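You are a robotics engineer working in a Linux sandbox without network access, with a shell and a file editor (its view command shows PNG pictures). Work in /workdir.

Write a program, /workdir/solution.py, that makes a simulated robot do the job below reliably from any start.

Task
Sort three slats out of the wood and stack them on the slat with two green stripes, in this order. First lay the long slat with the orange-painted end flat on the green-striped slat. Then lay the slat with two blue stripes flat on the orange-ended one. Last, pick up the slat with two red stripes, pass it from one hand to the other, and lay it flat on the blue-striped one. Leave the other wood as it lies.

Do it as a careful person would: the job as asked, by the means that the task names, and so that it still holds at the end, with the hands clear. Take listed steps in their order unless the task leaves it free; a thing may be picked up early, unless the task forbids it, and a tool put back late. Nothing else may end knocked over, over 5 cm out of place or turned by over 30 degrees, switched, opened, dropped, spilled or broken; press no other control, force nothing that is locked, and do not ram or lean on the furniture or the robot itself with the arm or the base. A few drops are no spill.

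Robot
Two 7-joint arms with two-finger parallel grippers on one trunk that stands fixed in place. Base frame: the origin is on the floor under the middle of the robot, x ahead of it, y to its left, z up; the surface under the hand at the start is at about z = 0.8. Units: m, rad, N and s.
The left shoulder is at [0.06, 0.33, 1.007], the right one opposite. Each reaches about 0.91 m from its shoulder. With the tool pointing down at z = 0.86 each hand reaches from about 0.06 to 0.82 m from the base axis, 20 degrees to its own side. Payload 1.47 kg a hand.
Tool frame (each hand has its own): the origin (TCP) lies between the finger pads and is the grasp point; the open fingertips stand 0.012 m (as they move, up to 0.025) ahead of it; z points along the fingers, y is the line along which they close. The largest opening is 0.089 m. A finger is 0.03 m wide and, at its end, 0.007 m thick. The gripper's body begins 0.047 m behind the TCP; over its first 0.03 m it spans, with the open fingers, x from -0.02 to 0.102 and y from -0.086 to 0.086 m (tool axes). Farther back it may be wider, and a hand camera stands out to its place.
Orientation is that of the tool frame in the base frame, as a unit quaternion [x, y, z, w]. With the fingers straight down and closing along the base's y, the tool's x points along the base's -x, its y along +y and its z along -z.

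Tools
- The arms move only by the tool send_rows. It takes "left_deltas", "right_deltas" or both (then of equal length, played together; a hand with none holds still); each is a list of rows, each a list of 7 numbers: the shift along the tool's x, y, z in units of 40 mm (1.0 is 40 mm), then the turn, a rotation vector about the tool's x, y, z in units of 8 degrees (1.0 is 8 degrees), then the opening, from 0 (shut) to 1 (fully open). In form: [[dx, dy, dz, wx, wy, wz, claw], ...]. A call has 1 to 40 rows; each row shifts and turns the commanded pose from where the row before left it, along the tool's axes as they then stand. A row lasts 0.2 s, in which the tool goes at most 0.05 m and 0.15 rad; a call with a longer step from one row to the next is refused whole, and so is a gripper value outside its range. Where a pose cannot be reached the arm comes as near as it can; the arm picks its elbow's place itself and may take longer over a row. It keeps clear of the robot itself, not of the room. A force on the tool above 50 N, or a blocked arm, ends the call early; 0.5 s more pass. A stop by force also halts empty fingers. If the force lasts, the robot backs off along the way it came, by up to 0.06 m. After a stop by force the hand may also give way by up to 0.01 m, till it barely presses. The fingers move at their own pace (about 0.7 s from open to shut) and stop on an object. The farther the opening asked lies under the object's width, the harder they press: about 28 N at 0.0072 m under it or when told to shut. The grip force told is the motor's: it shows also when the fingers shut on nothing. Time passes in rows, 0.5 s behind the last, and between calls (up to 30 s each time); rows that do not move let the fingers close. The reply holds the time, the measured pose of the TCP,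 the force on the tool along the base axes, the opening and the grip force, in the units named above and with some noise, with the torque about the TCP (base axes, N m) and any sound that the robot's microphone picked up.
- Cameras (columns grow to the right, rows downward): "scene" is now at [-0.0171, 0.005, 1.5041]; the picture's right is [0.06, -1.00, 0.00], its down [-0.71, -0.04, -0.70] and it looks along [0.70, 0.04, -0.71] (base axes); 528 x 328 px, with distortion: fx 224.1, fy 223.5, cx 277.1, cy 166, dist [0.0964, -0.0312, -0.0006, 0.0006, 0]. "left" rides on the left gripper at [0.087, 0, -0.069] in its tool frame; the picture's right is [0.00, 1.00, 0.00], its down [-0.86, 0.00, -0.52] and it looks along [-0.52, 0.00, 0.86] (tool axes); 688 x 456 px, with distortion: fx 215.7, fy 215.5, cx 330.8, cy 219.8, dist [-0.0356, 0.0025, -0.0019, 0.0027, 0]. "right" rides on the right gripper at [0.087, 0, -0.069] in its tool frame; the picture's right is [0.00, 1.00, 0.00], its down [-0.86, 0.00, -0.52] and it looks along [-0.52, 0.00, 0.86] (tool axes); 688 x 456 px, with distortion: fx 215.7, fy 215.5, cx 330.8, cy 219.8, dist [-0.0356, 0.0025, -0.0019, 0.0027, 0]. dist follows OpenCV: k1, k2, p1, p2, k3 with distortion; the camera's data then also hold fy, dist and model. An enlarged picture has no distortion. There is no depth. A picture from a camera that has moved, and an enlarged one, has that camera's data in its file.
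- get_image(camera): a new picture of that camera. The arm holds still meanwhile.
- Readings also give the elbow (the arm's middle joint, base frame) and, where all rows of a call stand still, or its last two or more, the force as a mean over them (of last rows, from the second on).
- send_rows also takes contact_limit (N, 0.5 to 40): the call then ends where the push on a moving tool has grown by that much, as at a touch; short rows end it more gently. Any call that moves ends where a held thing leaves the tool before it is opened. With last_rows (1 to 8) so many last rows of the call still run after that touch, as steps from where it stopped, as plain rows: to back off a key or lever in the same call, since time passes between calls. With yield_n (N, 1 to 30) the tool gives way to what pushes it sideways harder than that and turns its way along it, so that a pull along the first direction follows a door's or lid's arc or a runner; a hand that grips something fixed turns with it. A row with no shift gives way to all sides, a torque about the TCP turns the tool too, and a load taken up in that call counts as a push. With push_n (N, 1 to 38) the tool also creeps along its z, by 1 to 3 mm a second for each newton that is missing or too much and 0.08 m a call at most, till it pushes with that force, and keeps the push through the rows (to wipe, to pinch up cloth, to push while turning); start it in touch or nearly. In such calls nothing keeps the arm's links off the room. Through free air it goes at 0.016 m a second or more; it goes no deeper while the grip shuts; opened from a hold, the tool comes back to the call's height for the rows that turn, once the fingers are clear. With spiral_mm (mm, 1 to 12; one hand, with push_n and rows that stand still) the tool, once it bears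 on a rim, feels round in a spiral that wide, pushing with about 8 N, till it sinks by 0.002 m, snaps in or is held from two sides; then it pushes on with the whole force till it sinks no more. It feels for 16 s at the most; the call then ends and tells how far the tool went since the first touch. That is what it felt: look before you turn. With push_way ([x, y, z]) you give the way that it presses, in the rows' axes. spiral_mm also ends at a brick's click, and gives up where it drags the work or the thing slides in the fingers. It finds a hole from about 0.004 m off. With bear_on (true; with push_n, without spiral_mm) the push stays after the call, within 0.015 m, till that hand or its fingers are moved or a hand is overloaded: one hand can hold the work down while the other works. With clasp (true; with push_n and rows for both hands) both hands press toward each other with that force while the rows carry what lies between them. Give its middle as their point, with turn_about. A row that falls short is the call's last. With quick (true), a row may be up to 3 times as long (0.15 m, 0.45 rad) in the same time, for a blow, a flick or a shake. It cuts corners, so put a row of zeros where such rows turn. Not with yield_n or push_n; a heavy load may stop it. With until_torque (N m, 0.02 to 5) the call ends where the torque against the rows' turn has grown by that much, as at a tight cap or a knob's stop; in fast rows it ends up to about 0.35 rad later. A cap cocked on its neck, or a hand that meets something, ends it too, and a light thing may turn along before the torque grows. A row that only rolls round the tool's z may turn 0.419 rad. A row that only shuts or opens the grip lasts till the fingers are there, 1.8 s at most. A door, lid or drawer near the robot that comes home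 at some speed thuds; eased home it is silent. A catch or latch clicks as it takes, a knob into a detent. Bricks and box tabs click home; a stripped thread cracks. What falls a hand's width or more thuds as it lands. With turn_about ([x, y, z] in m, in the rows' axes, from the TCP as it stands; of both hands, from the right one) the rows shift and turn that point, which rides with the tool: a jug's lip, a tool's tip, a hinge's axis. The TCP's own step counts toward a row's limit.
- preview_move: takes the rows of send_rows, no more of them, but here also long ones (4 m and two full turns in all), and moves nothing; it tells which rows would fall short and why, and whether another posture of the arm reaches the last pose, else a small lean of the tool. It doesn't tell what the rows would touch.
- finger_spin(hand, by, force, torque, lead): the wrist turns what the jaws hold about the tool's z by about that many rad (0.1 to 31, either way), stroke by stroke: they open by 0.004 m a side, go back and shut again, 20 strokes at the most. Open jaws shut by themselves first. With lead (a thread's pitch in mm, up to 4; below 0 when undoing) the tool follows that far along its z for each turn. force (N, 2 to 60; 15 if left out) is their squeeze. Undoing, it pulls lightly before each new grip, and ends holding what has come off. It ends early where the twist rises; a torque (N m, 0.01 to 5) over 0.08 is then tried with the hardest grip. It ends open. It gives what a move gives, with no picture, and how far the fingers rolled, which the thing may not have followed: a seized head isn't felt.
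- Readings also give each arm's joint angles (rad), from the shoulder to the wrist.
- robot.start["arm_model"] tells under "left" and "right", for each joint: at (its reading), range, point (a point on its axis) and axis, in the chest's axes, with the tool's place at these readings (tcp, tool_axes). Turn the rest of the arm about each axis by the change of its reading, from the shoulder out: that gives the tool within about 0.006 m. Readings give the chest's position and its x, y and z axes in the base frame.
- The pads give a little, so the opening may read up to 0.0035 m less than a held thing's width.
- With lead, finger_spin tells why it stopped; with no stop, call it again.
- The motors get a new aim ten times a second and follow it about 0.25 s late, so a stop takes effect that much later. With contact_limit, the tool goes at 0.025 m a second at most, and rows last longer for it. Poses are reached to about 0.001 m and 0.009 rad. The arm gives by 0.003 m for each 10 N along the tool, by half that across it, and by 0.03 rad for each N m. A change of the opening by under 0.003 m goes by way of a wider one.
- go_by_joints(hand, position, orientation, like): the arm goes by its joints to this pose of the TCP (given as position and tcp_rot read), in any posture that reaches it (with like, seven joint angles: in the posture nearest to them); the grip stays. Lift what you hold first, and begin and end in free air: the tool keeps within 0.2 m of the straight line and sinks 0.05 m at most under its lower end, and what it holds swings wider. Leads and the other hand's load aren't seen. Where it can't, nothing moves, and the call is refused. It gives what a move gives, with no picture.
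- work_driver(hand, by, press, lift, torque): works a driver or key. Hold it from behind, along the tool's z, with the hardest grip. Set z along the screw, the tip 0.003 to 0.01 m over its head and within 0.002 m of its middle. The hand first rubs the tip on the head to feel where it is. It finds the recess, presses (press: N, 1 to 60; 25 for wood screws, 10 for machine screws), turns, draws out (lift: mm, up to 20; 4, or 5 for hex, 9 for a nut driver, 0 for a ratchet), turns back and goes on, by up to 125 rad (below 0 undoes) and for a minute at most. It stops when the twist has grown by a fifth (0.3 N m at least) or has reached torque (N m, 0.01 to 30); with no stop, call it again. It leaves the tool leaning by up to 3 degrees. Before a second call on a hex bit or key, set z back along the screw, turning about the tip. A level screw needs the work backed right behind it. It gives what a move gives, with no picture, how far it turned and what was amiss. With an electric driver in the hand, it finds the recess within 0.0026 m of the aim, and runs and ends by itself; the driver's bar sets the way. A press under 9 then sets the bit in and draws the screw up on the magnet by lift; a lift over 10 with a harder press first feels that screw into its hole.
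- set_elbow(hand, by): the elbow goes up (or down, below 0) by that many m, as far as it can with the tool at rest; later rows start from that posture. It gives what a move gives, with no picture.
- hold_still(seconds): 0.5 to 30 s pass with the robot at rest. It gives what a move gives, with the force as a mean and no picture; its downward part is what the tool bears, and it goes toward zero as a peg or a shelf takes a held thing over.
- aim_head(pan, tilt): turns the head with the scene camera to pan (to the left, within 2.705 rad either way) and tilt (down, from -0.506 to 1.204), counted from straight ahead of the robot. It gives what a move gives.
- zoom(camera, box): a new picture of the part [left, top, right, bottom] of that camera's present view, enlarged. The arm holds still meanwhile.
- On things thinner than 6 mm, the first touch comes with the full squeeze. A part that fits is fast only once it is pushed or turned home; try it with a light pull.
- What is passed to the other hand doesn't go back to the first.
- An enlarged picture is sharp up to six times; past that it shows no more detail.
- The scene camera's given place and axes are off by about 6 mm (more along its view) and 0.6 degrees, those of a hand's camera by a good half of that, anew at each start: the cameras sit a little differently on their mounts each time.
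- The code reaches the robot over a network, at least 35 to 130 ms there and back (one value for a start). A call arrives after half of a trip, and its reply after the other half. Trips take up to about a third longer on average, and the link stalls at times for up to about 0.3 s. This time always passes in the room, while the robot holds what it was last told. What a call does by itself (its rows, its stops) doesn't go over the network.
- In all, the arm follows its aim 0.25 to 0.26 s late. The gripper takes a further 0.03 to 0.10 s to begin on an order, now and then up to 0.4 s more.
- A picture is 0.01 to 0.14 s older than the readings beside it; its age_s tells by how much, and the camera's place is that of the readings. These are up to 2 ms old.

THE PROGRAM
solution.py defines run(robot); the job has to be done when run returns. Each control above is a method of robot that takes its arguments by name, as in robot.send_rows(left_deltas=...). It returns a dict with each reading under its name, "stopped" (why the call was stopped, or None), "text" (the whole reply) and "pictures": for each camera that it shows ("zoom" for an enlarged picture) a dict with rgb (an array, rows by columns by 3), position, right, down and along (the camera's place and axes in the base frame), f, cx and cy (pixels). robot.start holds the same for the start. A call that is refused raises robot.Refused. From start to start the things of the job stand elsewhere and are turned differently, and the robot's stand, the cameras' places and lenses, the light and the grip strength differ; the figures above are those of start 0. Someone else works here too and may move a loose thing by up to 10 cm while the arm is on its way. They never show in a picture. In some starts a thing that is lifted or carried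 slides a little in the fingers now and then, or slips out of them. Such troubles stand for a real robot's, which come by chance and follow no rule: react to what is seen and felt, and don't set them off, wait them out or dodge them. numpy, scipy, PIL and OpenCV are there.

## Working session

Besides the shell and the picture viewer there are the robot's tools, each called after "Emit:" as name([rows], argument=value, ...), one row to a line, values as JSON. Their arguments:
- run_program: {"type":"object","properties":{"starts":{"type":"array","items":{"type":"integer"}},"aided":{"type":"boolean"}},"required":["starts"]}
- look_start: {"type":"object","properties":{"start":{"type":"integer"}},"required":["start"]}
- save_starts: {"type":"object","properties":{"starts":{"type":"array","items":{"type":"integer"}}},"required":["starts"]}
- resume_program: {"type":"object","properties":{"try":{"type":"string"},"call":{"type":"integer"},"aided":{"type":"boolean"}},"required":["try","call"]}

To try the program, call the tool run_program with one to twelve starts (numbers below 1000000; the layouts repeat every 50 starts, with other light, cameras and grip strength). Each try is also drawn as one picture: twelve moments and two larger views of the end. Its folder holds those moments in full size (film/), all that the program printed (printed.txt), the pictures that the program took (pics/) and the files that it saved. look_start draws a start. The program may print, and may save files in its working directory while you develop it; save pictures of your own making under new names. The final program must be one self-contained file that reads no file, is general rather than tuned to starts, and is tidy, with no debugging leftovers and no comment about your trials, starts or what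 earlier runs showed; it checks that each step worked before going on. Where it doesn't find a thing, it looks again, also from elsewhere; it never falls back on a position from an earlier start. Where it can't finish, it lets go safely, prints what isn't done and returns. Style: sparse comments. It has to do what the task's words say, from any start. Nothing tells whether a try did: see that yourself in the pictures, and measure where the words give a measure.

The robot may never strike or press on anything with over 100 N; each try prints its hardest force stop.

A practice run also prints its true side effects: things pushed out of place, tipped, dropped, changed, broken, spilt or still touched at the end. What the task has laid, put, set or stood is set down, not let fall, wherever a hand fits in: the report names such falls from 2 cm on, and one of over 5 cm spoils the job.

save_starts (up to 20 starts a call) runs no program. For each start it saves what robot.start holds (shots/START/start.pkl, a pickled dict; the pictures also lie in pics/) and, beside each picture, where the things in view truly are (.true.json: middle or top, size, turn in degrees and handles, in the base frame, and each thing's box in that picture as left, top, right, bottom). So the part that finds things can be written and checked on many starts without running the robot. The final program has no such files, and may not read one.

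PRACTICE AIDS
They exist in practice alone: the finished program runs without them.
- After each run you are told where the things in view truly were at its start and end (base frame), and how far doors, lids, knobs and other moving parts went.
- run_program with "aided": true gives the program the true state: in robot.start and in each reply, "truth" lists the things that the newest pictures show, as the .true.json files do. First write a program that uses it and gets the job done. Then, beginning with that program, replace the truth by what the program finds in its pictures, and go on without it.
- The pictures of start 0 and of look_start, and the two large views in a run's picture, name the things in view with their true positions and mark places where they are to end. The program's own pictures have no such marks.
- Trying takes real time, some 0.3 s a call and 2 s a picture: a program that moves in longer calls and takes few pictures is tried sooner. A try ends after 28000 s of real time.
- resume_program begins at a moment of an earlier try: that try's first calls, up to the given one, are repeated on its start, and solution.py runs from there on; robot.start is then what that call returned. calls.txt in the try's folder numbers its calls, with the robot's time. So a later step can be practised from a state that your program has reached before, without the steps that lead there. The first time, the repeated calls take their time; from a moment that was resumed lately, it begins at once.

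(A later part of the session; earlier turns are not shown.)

Emit:
run_program(starts=[0], aided=true)

```text
start 0: the program ran to its end; ended at 22 s after 17 calls; force stops 0; side effects: none; picture: runs/003_start0/film.png
truly, at the start (base frame, m): orange-ended slat middle [0.707, 0.443, 0.853], turned 25.0 degrees; green-marked slat middle [0.404, -0.101, 0.807], turned 79.0 degrees; blue-marked slat middle [0.714, -0.332, 0.807], turned -67.0 degrees; red-marked slat middle [0.772, -0.291, 0.807], turned -67.0 degrees; wooden slat middle [0.518, 0.613, 0.808], turned -7.0 degrees; wooden slat middle [0.574, 0.671, 0.808], turned -6.0 degrees; wooden slat middle [0.562, 0.548, 0.808], turned -7.0 degrees; white-ended offcut middle [0.604, 0.563, 0.823], turned -98.0 degrees; wooden offcut middle [0.523, 0.388, 0.807], turned 16.0 degrees; wooden slat middle [0.566, 0.406, 0.822], turned 17.0 degrees; wooden offcut middle [0.694, -0.02, 0.807], turned 23.0 degrees; blue-ended offcut middle [0.678, 0.025, 0.807], turned 22.0 degrees; wooden slat middle [0.592, 0.16, 0.816], turned -112.0 degrees
truly, at the end (base frame, m): orange-ended slat middle [0.707, 0.443, 0.853], turned 25.0 degrees; green-marked slat middle [0.404, -0.101, 0.807], turned 79.0 degrees; blue-marked slat middle [0.714, -0.332, 0.807], turned -67.0 degrees; red-marked slat middle [0.772, -0.291, 0.807], turned -67.0 degrees; white-marked slat middle [0.857, -0.282, 0.838], turned -76.0 degrees; wooden slat middle [0.689, 0.404, 0.839], turned 21.0 degrees; wooden slat middle [0.765, 0.444, 0.807], turned -10.0 degrees; wood crumb middle [0.696, -0.539, 0.802], turned -40.0 degrees; wooden slat middle [0.928, -0.272, 0.871], turned -93.0 degrees; wooden slat middle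 [0.566, 0.406, 0.822], turned 17.0 degrees; wooden slat middle [0.934, -0.302, 0.855], turned -96.0 degrees; wood crumb middle [0.756, -0.539, 0.802], turned -52.0 degrees; wooden offcut middle [0.9, -0.226, 0.822], turned -98.0 degrees; white-ended offcut middle [0.604, 0.563, 0.823], turned -98.0 degrees; wooden offcut middle [0.801, 0.344, 0.807], turned 13.0 degrees; wooden slat middle [0.802, 0.568, 0.824], turned -23.0 degrees
g: 0.089
right_grip_force: 0.1
right_joint angles: [1.18, -1.171, -0.878, 1.726, -0.981, 2.119, -3.06]
right_elbow: [0.0001, -0.584, 1.152]
chest position: [-0.0001, 0.0001, 1.0071]
chest axes: [[1.0, 0.0, 0.0], [0.0, 1.0, 0.0], [0.0, 0.0, 1.0]]
head pan, tilt: [0.002, 0.798]
dict_keys(['stopped', 'text', 'time_s', 'left_position', 'left_tcp_rot', 'left_ft_force', 'left_moment', 'left_opening', 'left_grip_force', 'left_joint angles', 'left_elbow', 'right_position', 'right_tcp_rot', 'right_ft_force', 'right_moment', 'right_opening', 'right_grip_force', 'right_joint angles', 'right_elbow', 'chest position', 'chest axes', 'head pan, tilt', 'truth', 'pictures'])
taken
dict_keys(['stopped', 'text', 'taken', 'truth', 'pictures'])
2.07 times; it has an f, cx and cy of its own
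{'position': array([-1.7100e-02,  3.0000e-04,  1.5038e+00]), 'right': array([ 0.0024, -1.    ,  0.    ]), 'down': array([-0.7159, -0.0017, -0.6982]), 'along': array([ 0.6982,  0.0017, -0.7159]), 'f': 464.3, 'cx': 428.9, 'cy': 176.0, 'age_s': 0.023, 'rgb': (328, 528, 3)}
3.00 times; it has an f, cx and cy of its own
{'position': array([-1.7100e-02,  2.0000e-04,  1.5038e+00]), 'right': array([ 0.0024, -1.    ,  0.    ]), 'down': array([-0.7159, -0.0017, -0.6982]), 'along': array([ 0.6982,  0.0016, -0.7159]), 'f': 672.0, 'cx': 40.0, 'cy': 196.5, 'age_s': 0.017, 'rgb': (328, 528, 3)}
3.34 times; it has an f, cx and cy of its own
{'position': array([-1.7100e-02,  2.0000e-04,  1.5038e+00]), 'right': array([ 0.0024, -1.    ,  0.    ]), 'down': array([-0.7159, -0.0017, -0.6982]), 'along': array([ 0.6982,  0.0016, -0.7159]), 'f': 748.7, 'cx': 125.5, 'cy': -13.3, 'age_s': 0.02, 'rgb': (328, 528, 3)}
right [ 0.68 -0.33  1.  ] -> [0.6815, -0.3312, 0.9988] None [2.443, -1.091, -1.555, 1.134, -1.136, 1.785, -3.053] []
{'position': array([ 0.6022, -0.3641,  1.0672]), 'right': array([-0.389 ,  0.9212, -0.003 ]), 'down': array([0.7892, 0.335 , 0.5148]), 'along': array([ 0.4752,  0.198 , -0.8573]), 'f': 373.5, 'cx': 339.1, 'cy': 252.0, 'age_s': 0.045, 'rgb': (452, 688, 3)}
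right [ 0.7  -0.33  0.92] -> [0.6994, -0.3305, 0.92] None [2.429, -1.121, -1.73, 1.232, -1.096, 1.576, -1.489] []
left [0.5  0.35 1.02] -> [0.4994, 0.3489, 1.0196] None [-1.573, -0.616, 1.225, 1.995, 0.586, 1.414, 3.058] []
left [0.7  0.44 1.02] -> [0.7008, 0.4396, 1.0193] None [-2.826, -1.016, 1.792, 0.831, 1.014, 1.787, 3.065] []
left [0.7  0.44 1.02] -> [0.7001, 0.4407, 1.0219] None [-2.854, -0.972, 1.908, 0.815, 0.915, 1.763, 1.522] []
```

```bash
cd /workdir; ls -R runs/003_start0; cat runs/003_start0/calls.txt | cut -c1-200; head -c 6000 runs/003_start0/printed.txt | tail -c 2800
```

```text
runs/003_start0:
calls.txt
film
film.png
pics
printed.txt
solution.py

runs/003_start0/film:
00_0s.png
01_0s.png
02_5s.png
03_5s.png
04_5s.png
05_12s.png
06_12s.png
07_18s.png
08_18s.png
09_18s.png
10_22s.png
11_22s.png

runs/003_start0/pics:
000_left.json
000_left.png
000_right.json
000_right.png
000_scene.json
000_scene.png
003_scene.json
003_scene.png
004_zoom.json
004_zoom.png
005_zoom.json
005_zoom.png
006_zoom.json
006_zoom.png
008_right.json
008_right.png
009_zoom.json
009_zoom.png
012_right.json
012_right.png
014_left.json
014_left.png
017_left.json
017_left.png
019_left.json
019_left.png
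1 3.8 s send_rows
2 4.8 s aim_head
3 4.9 s get_image
4 5.0 s zoom
5 5.0 s zoom
6 5.1 s zoom
7 7.8 s send_rows
8 7.9 s get_image
9 8.0 s zoom
10 11.9 s send_rows
11 12.0 s get_image
12 15.1 s send_rows
13 15.2 s get_image
14 17.6 s send_rows
15 17.6 s get_image
16 21.5 s send_rows
17 21.6 s get_image
pan, tilt', 'truth', 'pictures'])
time_s: 4.8
left_position: [0.3008, 0.6502, 1.04]
left_tcp_rot: [0.0, 1.0, 0.0, 0.0]
left_ft_force: [-0.7, 0.1, -0.2]
left_moment: [0.0, 0.04, 0.02]
left_opening: 0.0891
left_grip_force: 0.1
left_joint angles: [-0.407, -0.298, -0.452, 2.105, -0.134, 1.311, 2.334]
left_elbow: [0.013, 0.3347, 1.3003]
right_position: [0.3495, -0.6191, 1.1205]
right_tcp_rot: [0.0, 1.0, 0.0, 0.0]
right_ft_force: [0.0, 0.3, -0.5]
right_moment: [0.03, 0.01, 0.03]
right_opening: 0.089
right_grip_force: 0.1
right_joint angles: [1.18, -1.171, -0.878, 1.726, -0.981, 2.119, -3.06]
right_elbow: [0.0001, -0.584, 1.152]
chest position: [-0.0001, 0.0001, 1.0071]
chest axes: [[1.0, 0.0, 0.0], [0.0, 1.0, 0.0], [0.0, 0.0, 1.0]]
head pan, tilt: [0.002, 0.798]
dict_keys(['stopped', 'text', 'time_s', 'left_position', 'left_tcp_rot', 'left_ft_force', 'left_moment', 'left_opening', 'left_grip_force', 'left_joint angles', 'left_elbow', 'right_position', 'right_tcp_rot', 'right_ft_force', 'right_moment', 'right_opening', 'right_grip_force', 'right_joint angles', 'right_elbow', 'chest position', 'chest axes', 'head pan, tilt', 'truth', 'pictures'])
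taken
dict_keys(['stopped', 'text', 'taken', 'truth', 'pictures'])
2.07 times; it has an f, cx and cy of its own
{'position': array([-1.7100e-02,  3.0000e-04,  1.5038e+00]), 'right': array([ 0.0024, -1.    ,  0.    ]), 'down': array([-0.7159, -0.0017, -0.6982]), 'along': array([ 0.6982,  0.0017, -0.7159]), 'f': 464.3, 'cx': 428.9, 'cy': 176.0, 'age_s': 0.023, 'rgb': (328, 528, 3)}
3.00 times; it has an f, cx and cy of its own
{'position': array([-1.7100e-02,  2.0000e-04,  1.5038e+00]), 'right': array([ 0.0024, -1.    ,  0.    ]), 'down': array([-0.7159, -0.0017, -0.6982]), 'along': array([ 0.6982,  0.0016, -0.7159]), 'f': 672.0, 'cx': 40.0, 'cy': 196.5, 'age_s': 0.017, 'rgb': (328, 528, 3)}
3.34 times; it has an f, cx and cy of its own
{'position': array([-1.7100e-02,  2.0000e-04,  1.5038e+00]), 'right': array([ 0.0024, -1.    ,  0.    ]), 'down': array([-0.7159, -0.0017, -0.6982]), 'along': array([ 0.6982,  0.0016, -0.7159]), 'f': 748.7, 'cx': 125.5, 'cy': -13.3, 'age_s': 0.02, 'rgb': (328, 528, 3)}
right [ 0.68 -0.33  1.  ] -> [0.6815, -0.3312, 0.9988] None [2.443, -1.091, -1.555, 1.134, -1.136, 1.785, -3.053] []
{'position': array([ 0.6022, -0.3641,  1.0672]), 'right': array([-0.389 ,  0.9212, -0.003 ]), 'down': array([0.7892, 0.335 , 0.5148]), 'along': array([ 0.4752,  0.198 , -0.8573]), 'f': 373.5, 'cx': 339.1, 'cy': 252.0, 'age_s': 0.045, 'rgb': (452, 688, 3)}
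right [ 0.7  -0.33  0.92] -> [0.6994, -0.3305, 0.92] None [2.429, -1.121, -1.73, 1.232, -1.096, 1.576, -1.489] []
left [0.5  0.35 1.02] -> [0.4994, 0.3489, 1.0196] None [-1.573, -0.616, 1.225, 1.995, 0.586, 1.414, 3.058] []
left [0.7  0.44 1.02] -> [0.70
```

View /workdir/runs/003_start0/film.png

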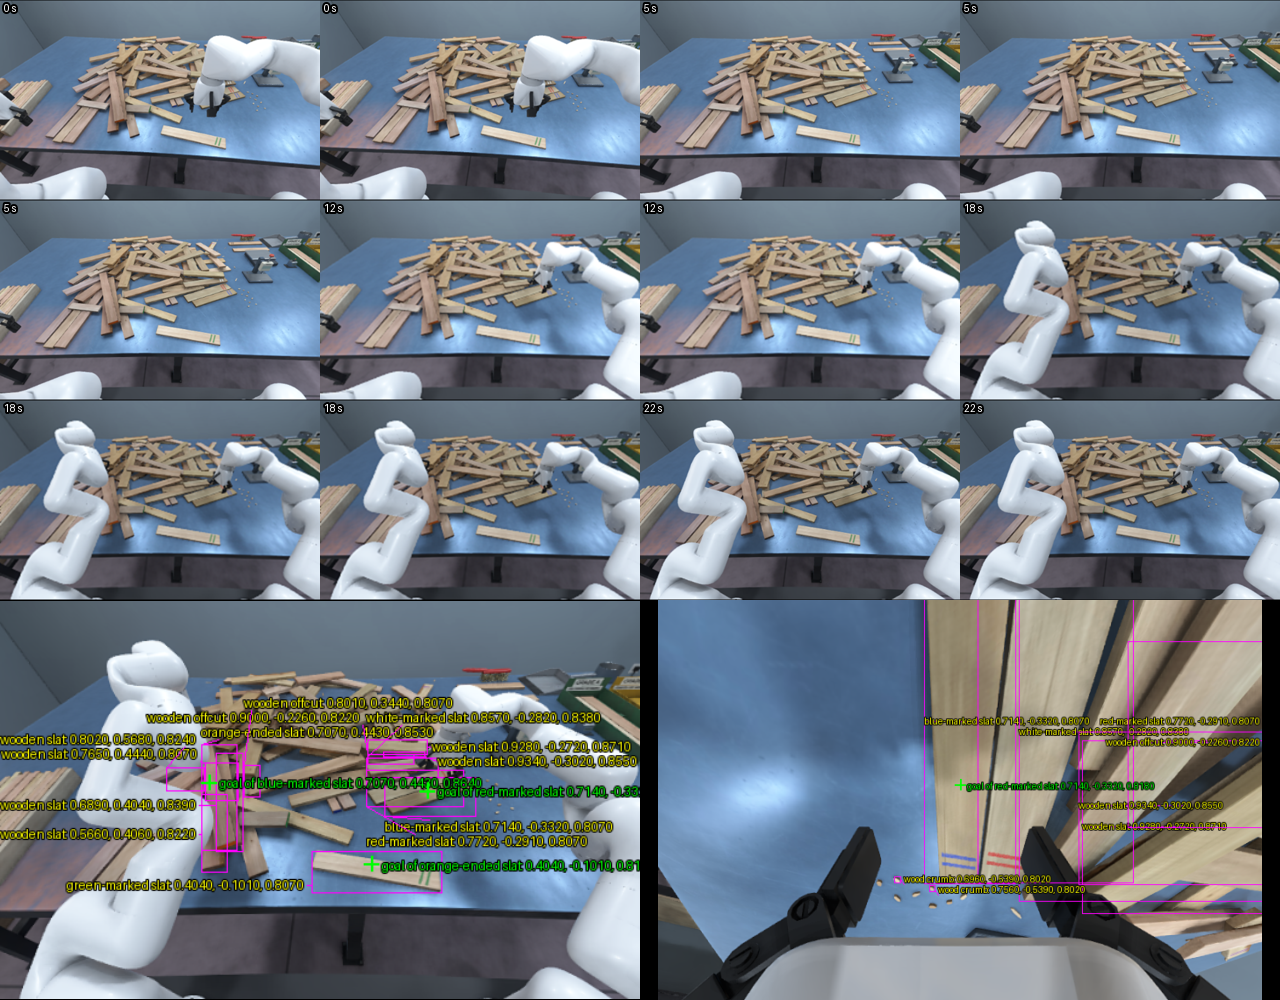

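```bash
cd /workdir; cat > mont.py <<'E'
import cv2,sys,numpy as np
out,cols,*fs=sys.argv[1:]; cols=int(cols)
ims=[cv2.imread(f) for f in fs]
H=max(i.shape[0] for i in ims);W=max(i.shape[1] for i in ims)
ims=[cv2.resize(i,None,fx=min(H/i.shape[0],W/i.shape[1]),fy=min(H/i.shape[0],W/i.shape[1]),interpolation=cv2.INTER_CUBIC)[:H,:W] for i in ims]
ims=[np.pad(i,((0,H-i.shape[0]),(0,W-i.shape[1]),(0,0))) for i in ims]
for i,f in zip(ims,fs): cv2.putText(i,f[-30:],(5,15),0,0.45,(0,255,255),1)
while len(ims)%cols: ims.append(ims[0]*0)
cv2.imwrite(out,np.vstack([np.hstack(ims[i:i+cols]) for i in range(0,len(ims),cols)]))
E
cd runs/003_start0/pics; python3 ../../../mont.py ../../../m.png 2 003_scene.png 004_zoom.png 005_zoom.png 006_zoom.png 008_right.png 009_zoom.png;  python3 ../../../mont.py ../../../m2.png 2 012_right.png 014_left.png 017_left.png 019_left.png
```

```text
(no output)
```

View /workdir/m.png

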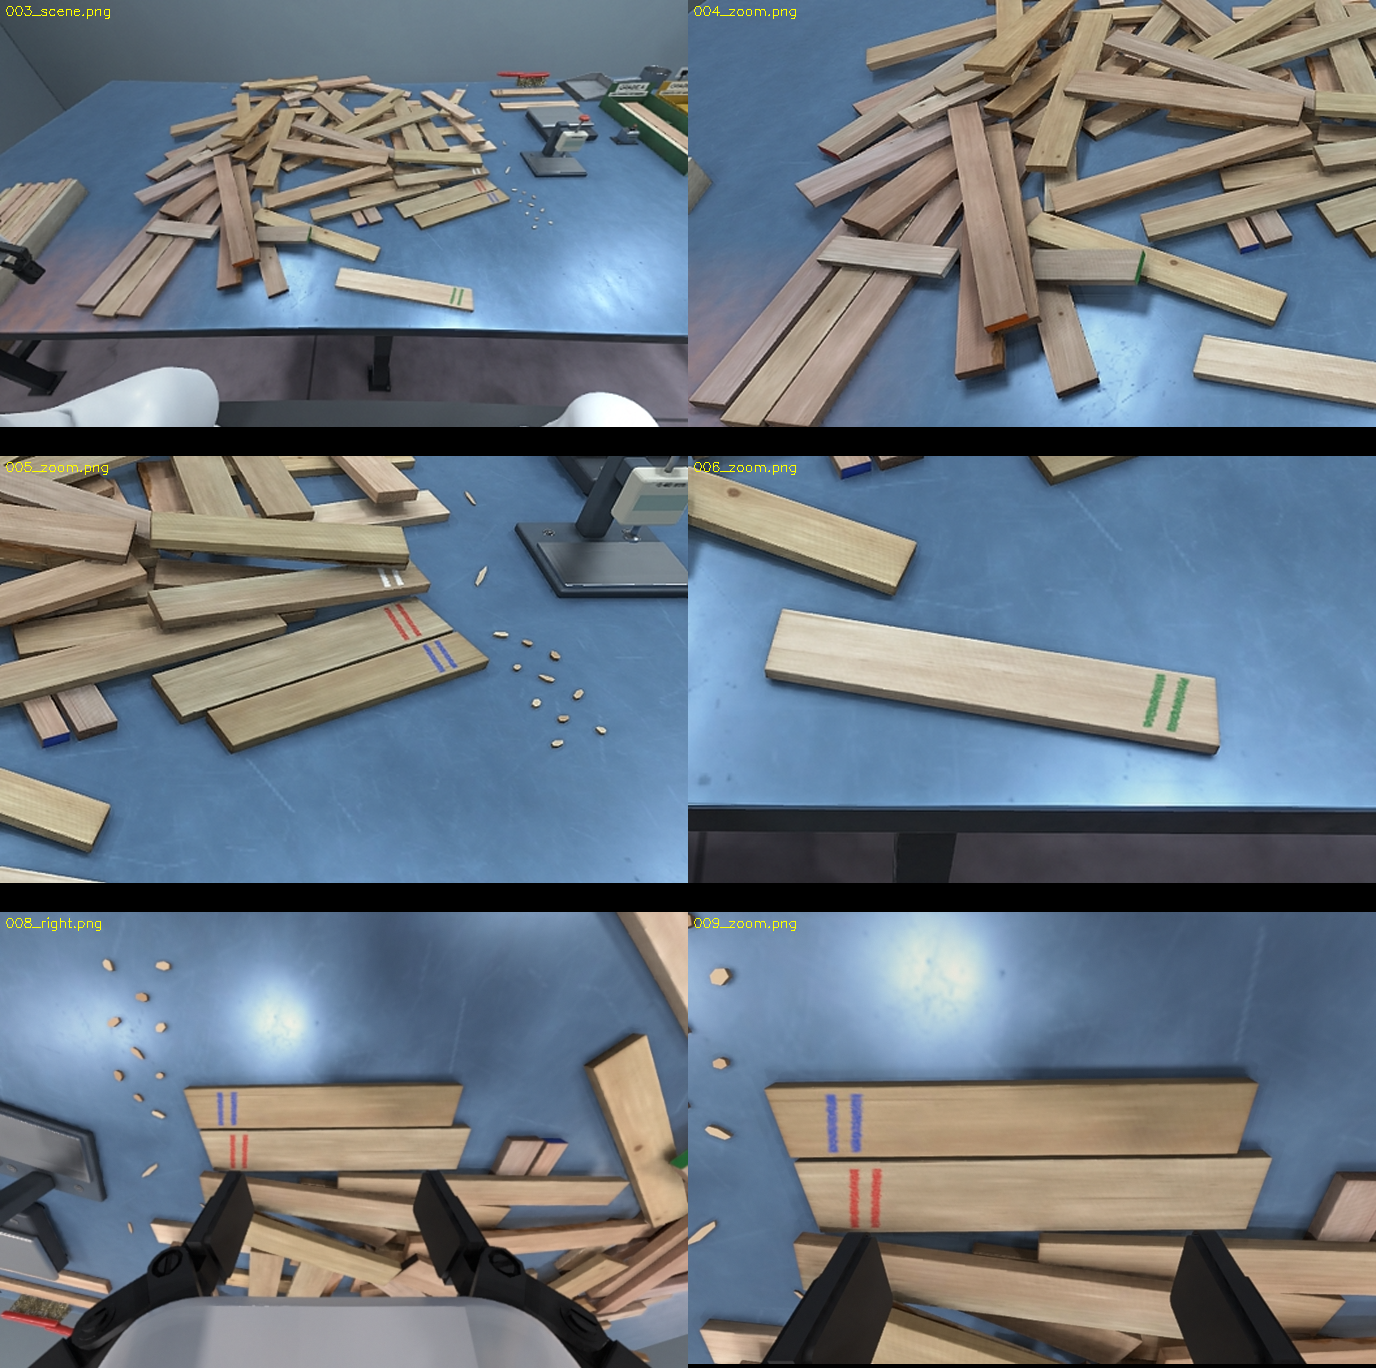

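View /workdir/m2.png

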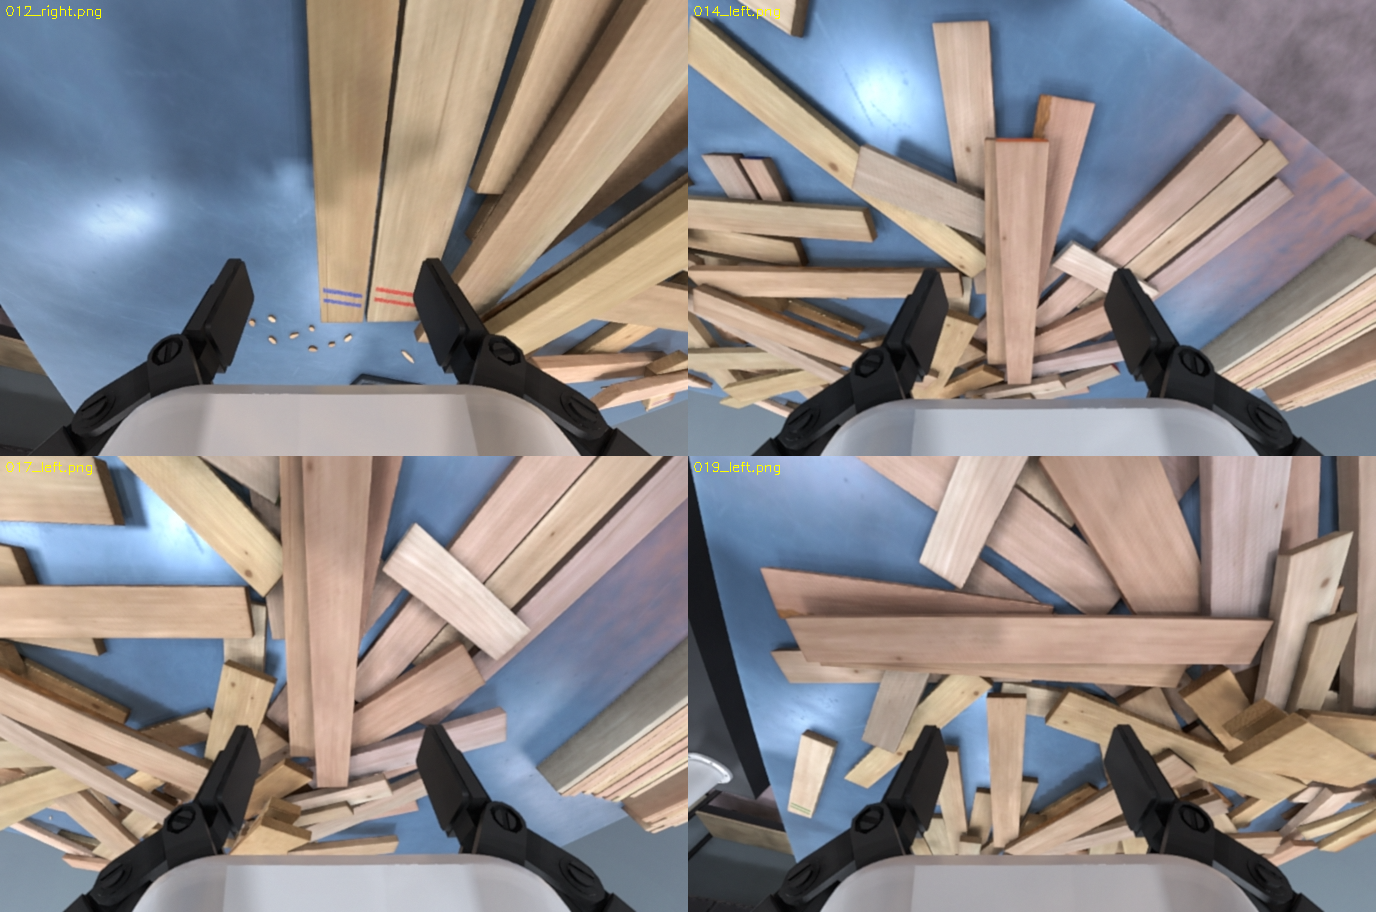

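```bash
cd /workdir; python3 - <<'E'
import pickle,numpy as np
for s in range(30):
    d=pickle.load(open(f'shots/{s}/start.pkl','rb'))
    print(s,d['left_joint angles'],d['right_joint angles'],d['left_tcp_rot'],d['right_tcp_rot'])
E
cat > proto.py <<'E'
import numpy as np, pickle
from scipy.spatial.transform import Rotation as Rot
DOWN=np.diag([-1.,1,-1]); UP=np.array([0,0,1.])
SH={'left':np.array([.06,.33]),'right':np.array([.06,-.33])}
SIZE={'green':(.36,.06),'orange':(.553,.055),'blue':(.35,.057),'red':(.378,.073)}
def tool(yaw,lean=(0,0,0)):
    return (Rot.from_rotvec(lean)*Rot.from_euler('z',yaw)).as_matrix()@DOWN
def split(R):
    ax=np.cross(-UP,R[:,2]); n=np.linalg.norm(ax)
    lean=ax/max(n,1e-9)*np.arctan2(n,-R[2,2])
    M=Rot.from_rotvec(-lean).as_matrix()@R@DOWN
    return np.arctan2(M[1,0],M[0,0]),lean
def wrap(a): return (a+np.pi)%(2*np.pi)-np.pi
def tip(w): return .012+np.sqrt(.055**2-(.0355-(.089-w)/2)**2)-.042
def dirv(a): return np.array([np.cos(a),np.sin(a),0])
class B:
    def __init__(s,robot):
        s.r=robot; s.last=robot.start; s.g={'left':1.0,'right':1.0}; s.n=0; s.T={}; s.note(robot.start)
    def note(s,r):
        for t in r.get('truth',[]) or []:
            for k in SIZE:
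                if t['name'] in (k+'-marked slat',k+'-ended slat'):
                    o=s.T.get(k)
                    if o is None or o['centre']!=t['centre'] or o['yaw']!=t['yaw']: print('    T',k,t['centre'],t['yaw'],t['tilt'],t['foot_top_z'])
                    s.T[k]=t
    def get(s,k):
        t=s.T[k]; return np.array(t['centre'])+[0,0,.0075],np.radians(t['yaw'])
    def pose(s,h):
        return np.array(s.last[h+'_position']),Rot.from_quat(s.last[h+'_tcp_rot']).as_matrix()
    def mid(s,h,p): return np.arctan2(*(p[:2]-SH[h])[::-1])-np.pi
    def rows(s,h,p,R,step=0.04,rs=0.13):
        p0,R0=s.pose(h); p=np.array(p,float)
        y0,l0=split(R0); y1,l1=split(R)
        m=s.mid(h,p0)+s.last[h+'_joint angles'][6]*(1 if h=='left' else -1); y0=m+wrap(y0-m)
        m=s.mid(h,p); y1=m+wrap(y1-m)
        n=max(1,int(np.ceil(max(np.linalg.norm(p-p0)/step,np.hypot(y1-y0,np.linalg.norm(l1-l0))/rs))))
        out=[];Rp=R0
        for i in range(1,n+1):
            Ri=tool(y0+(y1-y0)*i/n,l0+(l1-l0)*i/n)
            out.append([float(v) for v in list(Rp.T@(p-p0)/n/0.04)+list(Rot.from_matrix(Rp.T@Ri).as_rotvec()/np.radians(8))+[s.g[h]]]); Rp=Ri
        return out
    def send(s,h,rows,tag='',**k):
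        for i in range(0,len(rows),40):
            s.last=r=s.r.send_rows(**{h+'_deltas':rows[i:i+40]},**k)
            if r['stopped']: break
        print(tag,h,r['time_s'],r[h+'_position'],r['stopped'],'F',r[h+'_ft_force'],'M',r[h+'_moment'],'op',r[h+'_opening'],r[h+'_grip_force'],'q',r[h+'_joint angles'],[k for k in r if 'sound' in k or 'hear' in k])
        s.note(r)
        return r
    def move(s,h,p,R,step=.04,rs=.13,**k):
        return s.send(h,s.rows(h,p,R,step,rs),str(np.round(p,4)),**k)
    def grip(s,h,g):
        s.g[h]=g; return s.send(h,[[0,0,0,0,0,0,g]],'grip')
    def pic(s,cam,tag,box=None):
        r=s.r.get_image(camera=cam) if box is None else s.r.zoom(camera=cam,box=box)
        p=list(r['pictures'].values())[0]; s.note(r)
        s.n+=1; pickle.dump(dict(pic=p,truth=r.get('truth'),last={k:v for k,v in s.last.items() if k not in('pictures',)},cam=cam),open(f'{s.n:02d}_{tag}.pkl','wb'))
        if cam=='scene' and box is None: s.scene=p
    def zoom(s,tag,c,r):
        p=s.scene; d=c-p['position']; z=d@p['along']; u=p['cx']+p['f']*(d@p['right'])/z; v=p['cy']+p['f']*(d@p['down'])/z; w=r*p['f']/z
        s.pic('scene',tag,[int(max(0,u-w)),int(max(0,v-w*.62)),int(min(528,u+w)),int(min(328,v+w*.62))])
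    def best(s,h,p,yaw):
        m=s.mid(h,p); return m+wrap(2*(yaw-m))/2
    def look(s,h,k):
        c,a=s.get(k); yaw=s.best(h,c,a+np.pi/2)
        out=np.r_[c[:2]-SH[h],0]; d=np.linalg.norm(out); out/=d
        p=c+dirv(yaw)*.03+UP*.17
        lean=np.cross(out,UP)*np.clip((d-.62)/.25,0,.6)
        s.move(h,p,tool(yaw,lean)); s.pic(h,'look_'+k)
    def drag(s,h,k,by):
        s.look(h,k)
        c,a=s.get(k); yaw=s.best(h,c,a+np.pi/2); n=dirv(yaw)
        d=np.linalg.norm(c[:2]-SH[h]); t=np.clip((d-.66)/.25,0,.5)
        R=tool(yaw,np.cross(-n,UP)*t); tp=R[:,2]*tip(.089)
        s.move(h,c-tp+UP*.04,R); s.pic(h,'predrag_'+k)
        c,a=s.get(k)
        s.move(h,c-tp+UP*.012,R)
        s.move(h,c-tp-UP*.008,R,step=.002,contact_limit=3)
        p,R=s.pose(h)
        s.send(h,[[0,0,0,0,0,0,1]]*4,'press',push_n=8,push_way=[float(v) for v in R.T@-UP])
        p,R=s.pose(h)
        r=s.move(h,p+n*by,R,step=.008,push_n=8,push_way=[float(v) for v in R.T@-UP]); print(r['text'][:300])
        p,R=s.pose(h)
        s.move(h,p+UP*.05,R)
    def pick(s,h,k,off=0,yaw=None):
        s.look(h,k)
        c,a=s.get(k); yw=s.best(h,c,a) if yaw is None else yaw+wrap(2*(a-yaw))/2
        R=tool(yw); g=c+R[:,0]*off
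        s.move(h,g+UP*.12,R); s.pic(h,'above_'+k)
        s.move(h,g+UP*.05,R); s.pic(h,'pre_'+k)
        c2,a2=s.get(k)
        if np.linalg.norm(c2-c)>.004: return s.pick(h,k,off,yaw)
        s.grip(h,0)
        s.move(h,g+UP*(tip(0)+.008),R)
        r=s.move(h,g+UP*(tip(0)-.008),R,step=.002,contact_limit=3)
        print('TOUCH',r[h+'_position'][2]-tip(0),c[2],r[h+'_ft_force'])
        s.move(h,g+UP*.04,R); s.grip(h,1)
        s.move(h,g+UP*(tip(SIZE[k][1])-.012),R,step=.005,contact_limit=4)
        r=s.grip(h,0)
        s.move(h,g+UP*.09,R,step=.015); s.pic(h,'held_'+k); print(s.r.hold_still(seconds=1)['text'][:420])
    def place(s,h,k,on,off=0,yaw=None):
        c,a=s.get(on); p,R=s.pose(h); y0,_=split(R)
        yw=y0+wrap(2*(a-y0))/2 if yaw is None else yaw+wrap(2*(a-yaw))/2
        R=tool(yw); g=c+R[:,0]*off+UP*(.015+tip(SIZE[k][1])-.012)
        s.move(h,[g[0],g[1],max(p[2],g[2]+.06)],R,step=.03,rs=.1)
        s.pic(h,'over_'+k); s.zoom('overz_'+k,c,.36)
        s.move(h,g+UP*.012,R,step=.02)
        s.move(h,g-UP*.008,R,step=.002,contact_limit=4)
        s.grip(h,1)
        s.move(h,g+UP*.12,R); s.pic(h,'laid_'+k)
    def park(s,h):
        k=1 if h=='left' else -1
        p,R=s.pose(h); s.move(h,[p[0],p[1],1.06],R)
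        p=np.array([.3,.6*k,1.08]); s.move(h,p,tool(s.mid(h,p)+k*np.pi/2))
def run(robot):
    b=B(robot)
    b.park('right'); b.park('left')
    b.last=robot.aim_head(pan=0.0,tilt=0.85)
    b.pic('scene','scene')
    b.zoom('z_left',np.array([.62,.36,.82]),.42); b.zoom('z_right',np.array([.68,-.36,.82]),.42); b.zoom('z_front',np.array([.38,-.13,.82]),.42)
    b.look('right','green'); b.park('right')
    b.pick('left','orange'); b.place('left','orange','green',yaw=-np.pi/2); b.look('left','orange'); b.park('left')
    b.zoom('z_front',np.array([.38,-.13,.82]),.42)
    d=np.linalg.norm(b.get('blue')[0][:2]-SH['right'])
    b.drag('right','blue',max(.035,d-.66)); b.pick('right','blue'); b.place('right','blue','orange'); b.look('right','blue')
    d=np.linalg.norm(b.get('red')[0][:2]-SH['right'])
    b.drag('right','red',max(.05,d-.66)); b.pick('right','red',.06,np.pi/2)
    p=np.array([.5,-.1,.94]); b.move('right',p,tool(np.pi/2),step=.03,rs=.1)
    q=p+[0,.12,0]
    b.zoom('z_hand',p+[0,.06,0],.35)
    b.move('left',q+[0,.1,.1],tool(-np.pi/2)); b.pic('left','hand1')
    b.move('left',q+[0,0,.045],tool(-np.pi/2)); b.pic('left','hand2')
    print(robot.preview_move(left_deltas=b.rows('left',q-[0,.07,0],tool(-np.pi/2),step=.01))['text'])
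    b.move('left',q,tool(-np.pi/2),step=.006,contact_limit=4)
    b.grip('left',0); b.zoom('z_both',p+[0,.06,0],.35); b.grip('right',1); b.move('right',p+[0,-.04,.08],tool(np.pi/2)); b.park('right')
    b.place('left','red','blue',.06); b.look('left','red'); b.park('left'); b.zoom('z_front',np.array([.38,-.13,.82]),.42)
E
cp proto.py solution.py
```

```text
0 [-0.407, -0.298, -0.452, 2.105, -0.134, 1.311, 2.334] [1.072, -0.365, -0.386, 2.049, -0.136, 1.435, -2.414] [0.0, 1.0, 0.0, 0.0] [0.0, 1.0, 0.0, 0.0]
1 [-0.531, -0.279, -0.284, 2.04, -0.079, 1.37, 2.353] [0.789, -0.15, -0.276, 1.948, -0.042, 1.339, -2.616] [0.0, 1.0, 0.0, 0.0] [0.0, 1.0, 0.0, 0.0]
2 [-0.733, -0.257, -0.054, 2.182, -0.014, 1.216, 2.361] [1.443, -0.489, -0.84, 2.044, -0.36, 1.447, -2.429] [0.0, 1.0, 0.0, 0.0] [0.001, 1.0, 0.0, 0.001]
3 [-0.986, -0.257, 0.124, 1.897, 0.031, 1.499, 2.274] [1.456, -0.284, -0.873, 2.009, -0.223, 1.326, -2.484] [0.0, 1.0, 0.0, 0.0] [0.0, 1.0, 0.0, 0.0]
4 [-0.532, -0.279, -0.295, 2.087, -0.082, 1.323, 2.346] [0.712, -0.216, -0.04, 1.866, -0.009, 1.492, -2.468] [0.0, 1.0, 0.0, 0.0] [0.0, 1.0, 0.0, 0.0]
5 [-0.955, -0.269, 0.134, 2.016, 0.037, 1.393, 2.311] [1.41, -0.534, -0.803, 2.037, -0.377, 1.499, -2.433] [0.0, 1.0, 0.0, 0.0] [0.0, 1.0, 0.0, 0.0]
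6 [-0.794, -0.264, -0.009, 1.972, -0.002, 1.431, 2.339] [0.927, -0.297, -0.251, 1.976, -0.073, 1.454, -2.447] [0.0, 1.0, 0.0, 0.0] [0.0, 1.0, 0.0, 0.0]
7 [-0.454, -0.278, -0.391, 1.897, -0.105, 1.504, 2.318] [0.658, -0.185, 0.024, 1.847, 0.003, 1.48, -2.459] [0.0, 1.0, 0.0, 0.0] [0.0, 1.0, 0.0, 0.0]
8 [-0.59, -0.278, -0.281, 2.004, -0.077, 1.407, 2.293] [0.627, -0.182, 0.061, 1.986, 0.01, 1.337, -2.457] [0.0, 1.0, 0.0, 0.0] [0.0, 1.0, 0.0, 0.0]
9 [-0.96, -0.26, 0.131, 1.923, 0.033, 1.475, 2.306] [1.433, -0.501, -0.827, 2.039, -0.365, 1.464, -2.429] [0.0, 1.0, 0.0, 0.0] [0.0, 1.0, 0.0, 0.0]
10 [-0.117, -0.36, -0.712, 2.145, -0.241, 1.283, 2.416] [0.658, -0.194, 0.026, 2.005, 0.005, 1.33, -2.459] [0.0, 1.0, 0.0, 0.0] [0.0, 1.0, 0.0, 0.0]
11 [1.178, -0.464, -0.799, 2.056, -0.332, 1.429, -2.66] [1.475, -0.424, -0.86, 1.99, -0.321, 1.445, -2.438] [0.0, 1.0, 0.0, 0.0] [0.001, 1.0, 0.0, 0.001]
12 [0.904, -0.438, -0.705, 2.229, -0.291, 1.269, -2.806] [0.932, -0.321, -0.264, 2.002, -0.084, 1.45, -2.45] [0.0, 1.0, 0.0, 0.0] [0.0, 1.0, 0.0, 0.0]
13 [-0.953, -0.496, 0.759, 2.218, 0.346, 1.312, 2.794] [0.829, -0.297, -0.173, 1.991, -0.051, 1.443, -2.471] [0.0, 1.0, 0.0, 0.0] [0.0, 1.0, 0.0, 0.0]
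14 [-0.92, -0.265, 0.145, 2.149, 0.04, 1.255, 2.347] [1.436, -0.494, -0.827, 2.028, -0.36, 1.47, -2.431] [0.0, 1.0, 0.0, 0.0] [0.0, 1.0, 0.0, 0.001]
15 [-0.567, -0.267, -0.244, 2.175, -0.068, 1.227, 2.361] [0.824, -0.304, -0.171, 1.984, -0.051, 1.457, -2.475] [0.0, 1.0, 0.0, 0.0] [0.0, 1.0, 0.0, 0.0]
16 [-0.956, -0.269, 0.133, 2.03, 0.037, 1.379, 2.306] [1.426, -0.475, -0.867, 2.155, -0.368, 1.323, -2.431] [0.0, 1.0, 0.0, 0.0] [0.0, 1.0, 0.0, 0.0]
17 [-1.52, 0.778, 1.963, 2.002, -0.707, 1.518, -2.519] [0.791, -0.253, -0.122, 1.995, -0.031, 1.398, -2.464] [0.0, 1.0, 0.0, 0.0] [0.0, 1.0, 0.0, 0.0]
18 [-0.243, -0.318, -0.56, 1.95, -0.168, 1.466, 2.379] [0.66, -0.192, 0.024, 1.993, 0.005, 1.34, -2.457] [0.0, 1.0, 0.0, 0.0] [0.0, 1.0, 0.0, 0.0]
19 [0.696, -0.234, -0.239, 2.063, -0.058, 1.307, -2.663] [1.068, -0.541, -0.407, 2.096, -0.206, 1.55, -2.423] [0.0, 1.0, 0.0, 0.0] [0.0, 1.0, 0.0, 0.0]
20 [-0.513, -0.274, -0.314, 2.157, -0.087, 1.248, 2.354] [1.473, -0.304, -0.899, 2.063, -0.248, 1.279, -2.471] [0.0, 1.0, 0.0, 0.0] [0.0, 1.0, 0.0, 0.0]
21 [-0.925, -0.271, 0.143, 2.042, 0.038, 1.367, 2.346] [1.45, -0.367, -0.888, 2.119, -0.295, 1.272, -2.457] [0.0, 1.0, 0.0, 0.0] [0.0, 1.0, 0.0, 0.0]
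22 [-0.733, -0.267, -0.033, 2.032, -0.009, 1.377, 2.379] [0.941, -0.168, -0.431, 2.063, -0.073, 1.232, -2.602] [0.0, 1.0, 0.0, 0.0] [0.0, 1.0, 0.0, 0.0]
23 [-0.211, -0.332, -0.606, 1.981, -0.188, 1.44, 2.375] [0.202, 0.075, 0.325, 1.653, -0.024, 1.419, -2.611] [0.0, 1.0, 0.0, 0.0] [0.0, 1.0, 0.0, 0.0]
24 [-0.808, -0.26, -0.052, 2.164, -0.014, 1.236, 2.286] [1.454, -0.332, -0.866, 2.007, -0.257, 1.361, -2.47] [0.0, 1.0, 0.0, 0.0] [0.0, 1.0, 0.0, 0.0]
25 [-0.602, -0.279, -0.288, 2.044, -0.079, 1.367, 2.279] [0.464, -0.037, 0.094, 1.937, 0.003, 1.239, -2.583] [0.0, 1.0, 0.0, 0.0] [0.0, 1.0, 0.0, 0.0]
26 [-0.944, -0.271, 0.138, 2.073, 0.037, 1.335, 2.32] [0.459, -0.08, -0.019, 1.951, -0.002, 1.271, -2.7] [0.0, 1.0, 0.0, 0.0] [0.0, 1.0, 0.0, 0.0]
27 [0.649, -0.367, -0.255, 2.025, -0.091, 1.473, -2.723] [1.407, -0.553, -0.819, 2.101, -0.398, 1.449, -2.421] [0.0, 1.0, 0.0, 0.0] [0.001, 1.0, 0.0, 0.0]
28 [-0.939, -0.258, 0.138, 1.904, 0.035, 1.492, 2.334] [1.442, -0.417, -0.881, 2.136, -0.332, 1.295, -2.443] [0.0, 1.0, 0.0, 0.0] [0.0, 1.0, 0.0, 0.0]
29 [-0.571, -0.274, -0.311, 2.154, -0.087, 1.251, 2.297] [0.642, -0.213, 0.026, 1.922, 0.005, 1.433, -2.475] [0.0, 1.0, 0.0, 0.0] [0.0, 1.0, 0.0, 0.0]
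```

Emit:
run_program(starts=[2], aided=true)

```text
start 2: the program ran to its end; ended at 189 s after 130 calls; force stops 0; side effects: none; picture: runs/004_start2/film.png
truly, at the start (base frame, m): orange-ended slat middle [0.757, 0.343, 0.853], turned 25.0 degrees; green-marked slat middle [0.463, -0.135, 0.807], turned 81.0 degrees; blue-marked slat middle [0.764, -0.432, 0.807], turned -67.0 degrees; red-marked slat middle [0.822, -0.391, 0.807], turned -67.0 degrees; wooden slat middle [0.568, 0.513, 0.808], turned -7.0 degrees; wooden slat middle [0.624, 0.571, 0.808], turned -6.0 degrees; wooden slat middle [0.612, 0.448, 0.808], turned -7.0 degrees; white-ended offcut middle [0.654, 0.463, 0.823], turned -98.0 degrees; wooden slat middle [0.642, 0.06, 0.816], turned -112.0 degrees; blue-ended offcut middle [0.728, -0.075, 0.807], turned 22.0 degrees; wooden offcut middle [0.744, -0.12, 0.807], turned 23.0 degrees; wooden slat middle [0.632, 0.855, 0.829], turned -172.0 degrees; wooden slat middle [0.594, 0.898, 0.829], turned -172.0 degrees; wooden slat middle [0.636, 0.872, 0.83], turned -172.0 degrees; wooden slat middle [0.797, -0.142, 0.822], turned -69.0 degrees; wooden slat middle [0.615, 0.918, 0.829], turned -172.0 degrees
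truly, at the end (base frame, m): orange-ended slat middle [0.461, -0.136, 0.822], turned 81.0 degrees; green-marked slat middle [0.463, -0.135, 0.807], turned 81.0 degrees; blue-marked slat middle [0.463, -0.135, 0.837], turned -99.0 degrees; red-marked slat middle [0.463, -0.132, 0.852], turned -99.0 degrees; wooden slat middle [0.568, 0.513, 0.808], turned -7.0 degrees; wooden slat middle [0.624, 0.571, 0.808], turned -6.0 degrees; wooden slat middle [0.612, 0.448, 0.808], turned -7.0 degrees
ed [0.501, -0.038, 0.93] -90.0 0 [0.922, 0.939]
grip right 165.0 [0.5013, -0.0992, 0.9418] None F [-0.3, -0.3, 0.7] M [-0.02, -0.01, 0.01] op 0.0888 0.1 q [0.929, 0.127, -0.468, 1.979, 0.068, 1.047, 2.004] []
[ 0.5  -0.14  1.02] right 166.1 [0.498, -0.1415, 1.0191] None F [0.3, 0.1, -0.4] M [-0.01, 0.02, 0.03] op 0.0888 0.1 q [0.892, -0.009, -0.483, 1.901, -0.002, 1.244, 1.979] []
[ 0.498  -0.1415  1.06  ] right 167.1 [0.4977, -0.1421, 1.0618] None F [-0.5, -0.1, -0.2] M [0.01, 0.0, -0.01] op 0.0888 0.1 q [0.883, -0.016, -0.475, 1.785, -0.005, 1.367, 1.983] []
[ 0.3  -0.6   1.08] right 171.0 [0.3044, -0.6, 1.0811] None F [-0.4, 1.0, -0.5] M [0.0, 0.0, 0.03] op 0.0888 0.1 q [0.407, -0.719, -0.85, 2.059, -0.52, 1.606, 2.091] []
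[ 0.4724 -0.0757  0.9388] left 172.4 [0.4728, -0.0765, 0.9405] None F [0.0, 0.5, -1.9] M [0.13, -0.01, 0.0] op 0.0727 24.6 q [0.548, 0.393, 0.278, 1.621, -0.12, 1.134, 2.272] []
    T red [0.464, -0.134, 0.932] -99.0 1 [0.924, 0.94]
[ 0.4724 -0.0757  0.8771] left 174.0 [0.4723, -0.0759, 0.8778] None F [0.1, 0.4, -3.1] M [0.12, 0.01, 0.0] op 0.0727 24.7 q [0.555, 0.457, 0.26, 1.71, -0.136, 0.988, 2.283] []
    T red [0.464, -0.133, 0.869] -99.0 0 [0.861, 0.877]
[ 0.4724 -0.0757  0.8571] left 176.9 [0.4719, -0.0747, 0.8609] stopped in row 11 (left hand): the force on the tool changed by as much as was asked; the commanded pose now lies on the row's line, as far along as the tool got F [0.2, -0.9, -2.6] M [0.03, -0.03, 0.0] op 0.0727 24.1 q [0.557, 0.48, 0.255, 1.724, -0.136, 0.958, 2.281] []
    T red [0.463, -0.132, 0.853] -99.0 0 [0.845, 0.86]
grip left 177.9 [0.4731, -0.075, 0.8609] None F [-0.5, 0.0, 0.4] M [0.03, 0.0, -0.04] op 0.089 0.1 q [0.557, 0.483, 0.255, 1.721, -0.136, 0.958, 2.279] []
    T red [0.463, -0.132, 0.852] -99.0 0 [0.845, 0.86]
[ 0.4724 -0.0757  0.9851] left 179.3 [0.472, -0.0747, 0.9819] None F [0.2, 0.4, -0.6] M [-0.01, 0.01, 0.01] op 0.089 0.0 q [0.562, 0.372, 0.264, 1.527, -0.101, 1.26, 2.248] []
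[ 0.4334 -0.1273  1.0295] left 182.5 [0.4322, -0.1285, 1.0327] None F [-0.4, -0.7, -0.1] M [0.0, 0.0, 0.01] op 0.089 0.1 q [0.525, 0.438, 0.496, 1.325, -0.208, 1.422, 0.855] []
[ 0.4322 -0.1285  1.06  ] left 183.3 [0.4307, -0.1284, 1.0592] None F [0.5, 0.0, -0.2] M [0.04, 0.02, 0.01] op 0.089 0.1 q [0.543, 0.445, 0.494, 1.237, -0.208, 1.501, 0.855] []
[0.3  0.6  1.08] left 188.7 [0.3037, 0.6002, 1.0777] None F [0.1, 0.3, 0.2] M [0.01, 0.02, 0.0] op 0.089 0.1 q [-0.478, -0.405, -0.283, 2.101, -0.117, 1.433, 1.686] []
```

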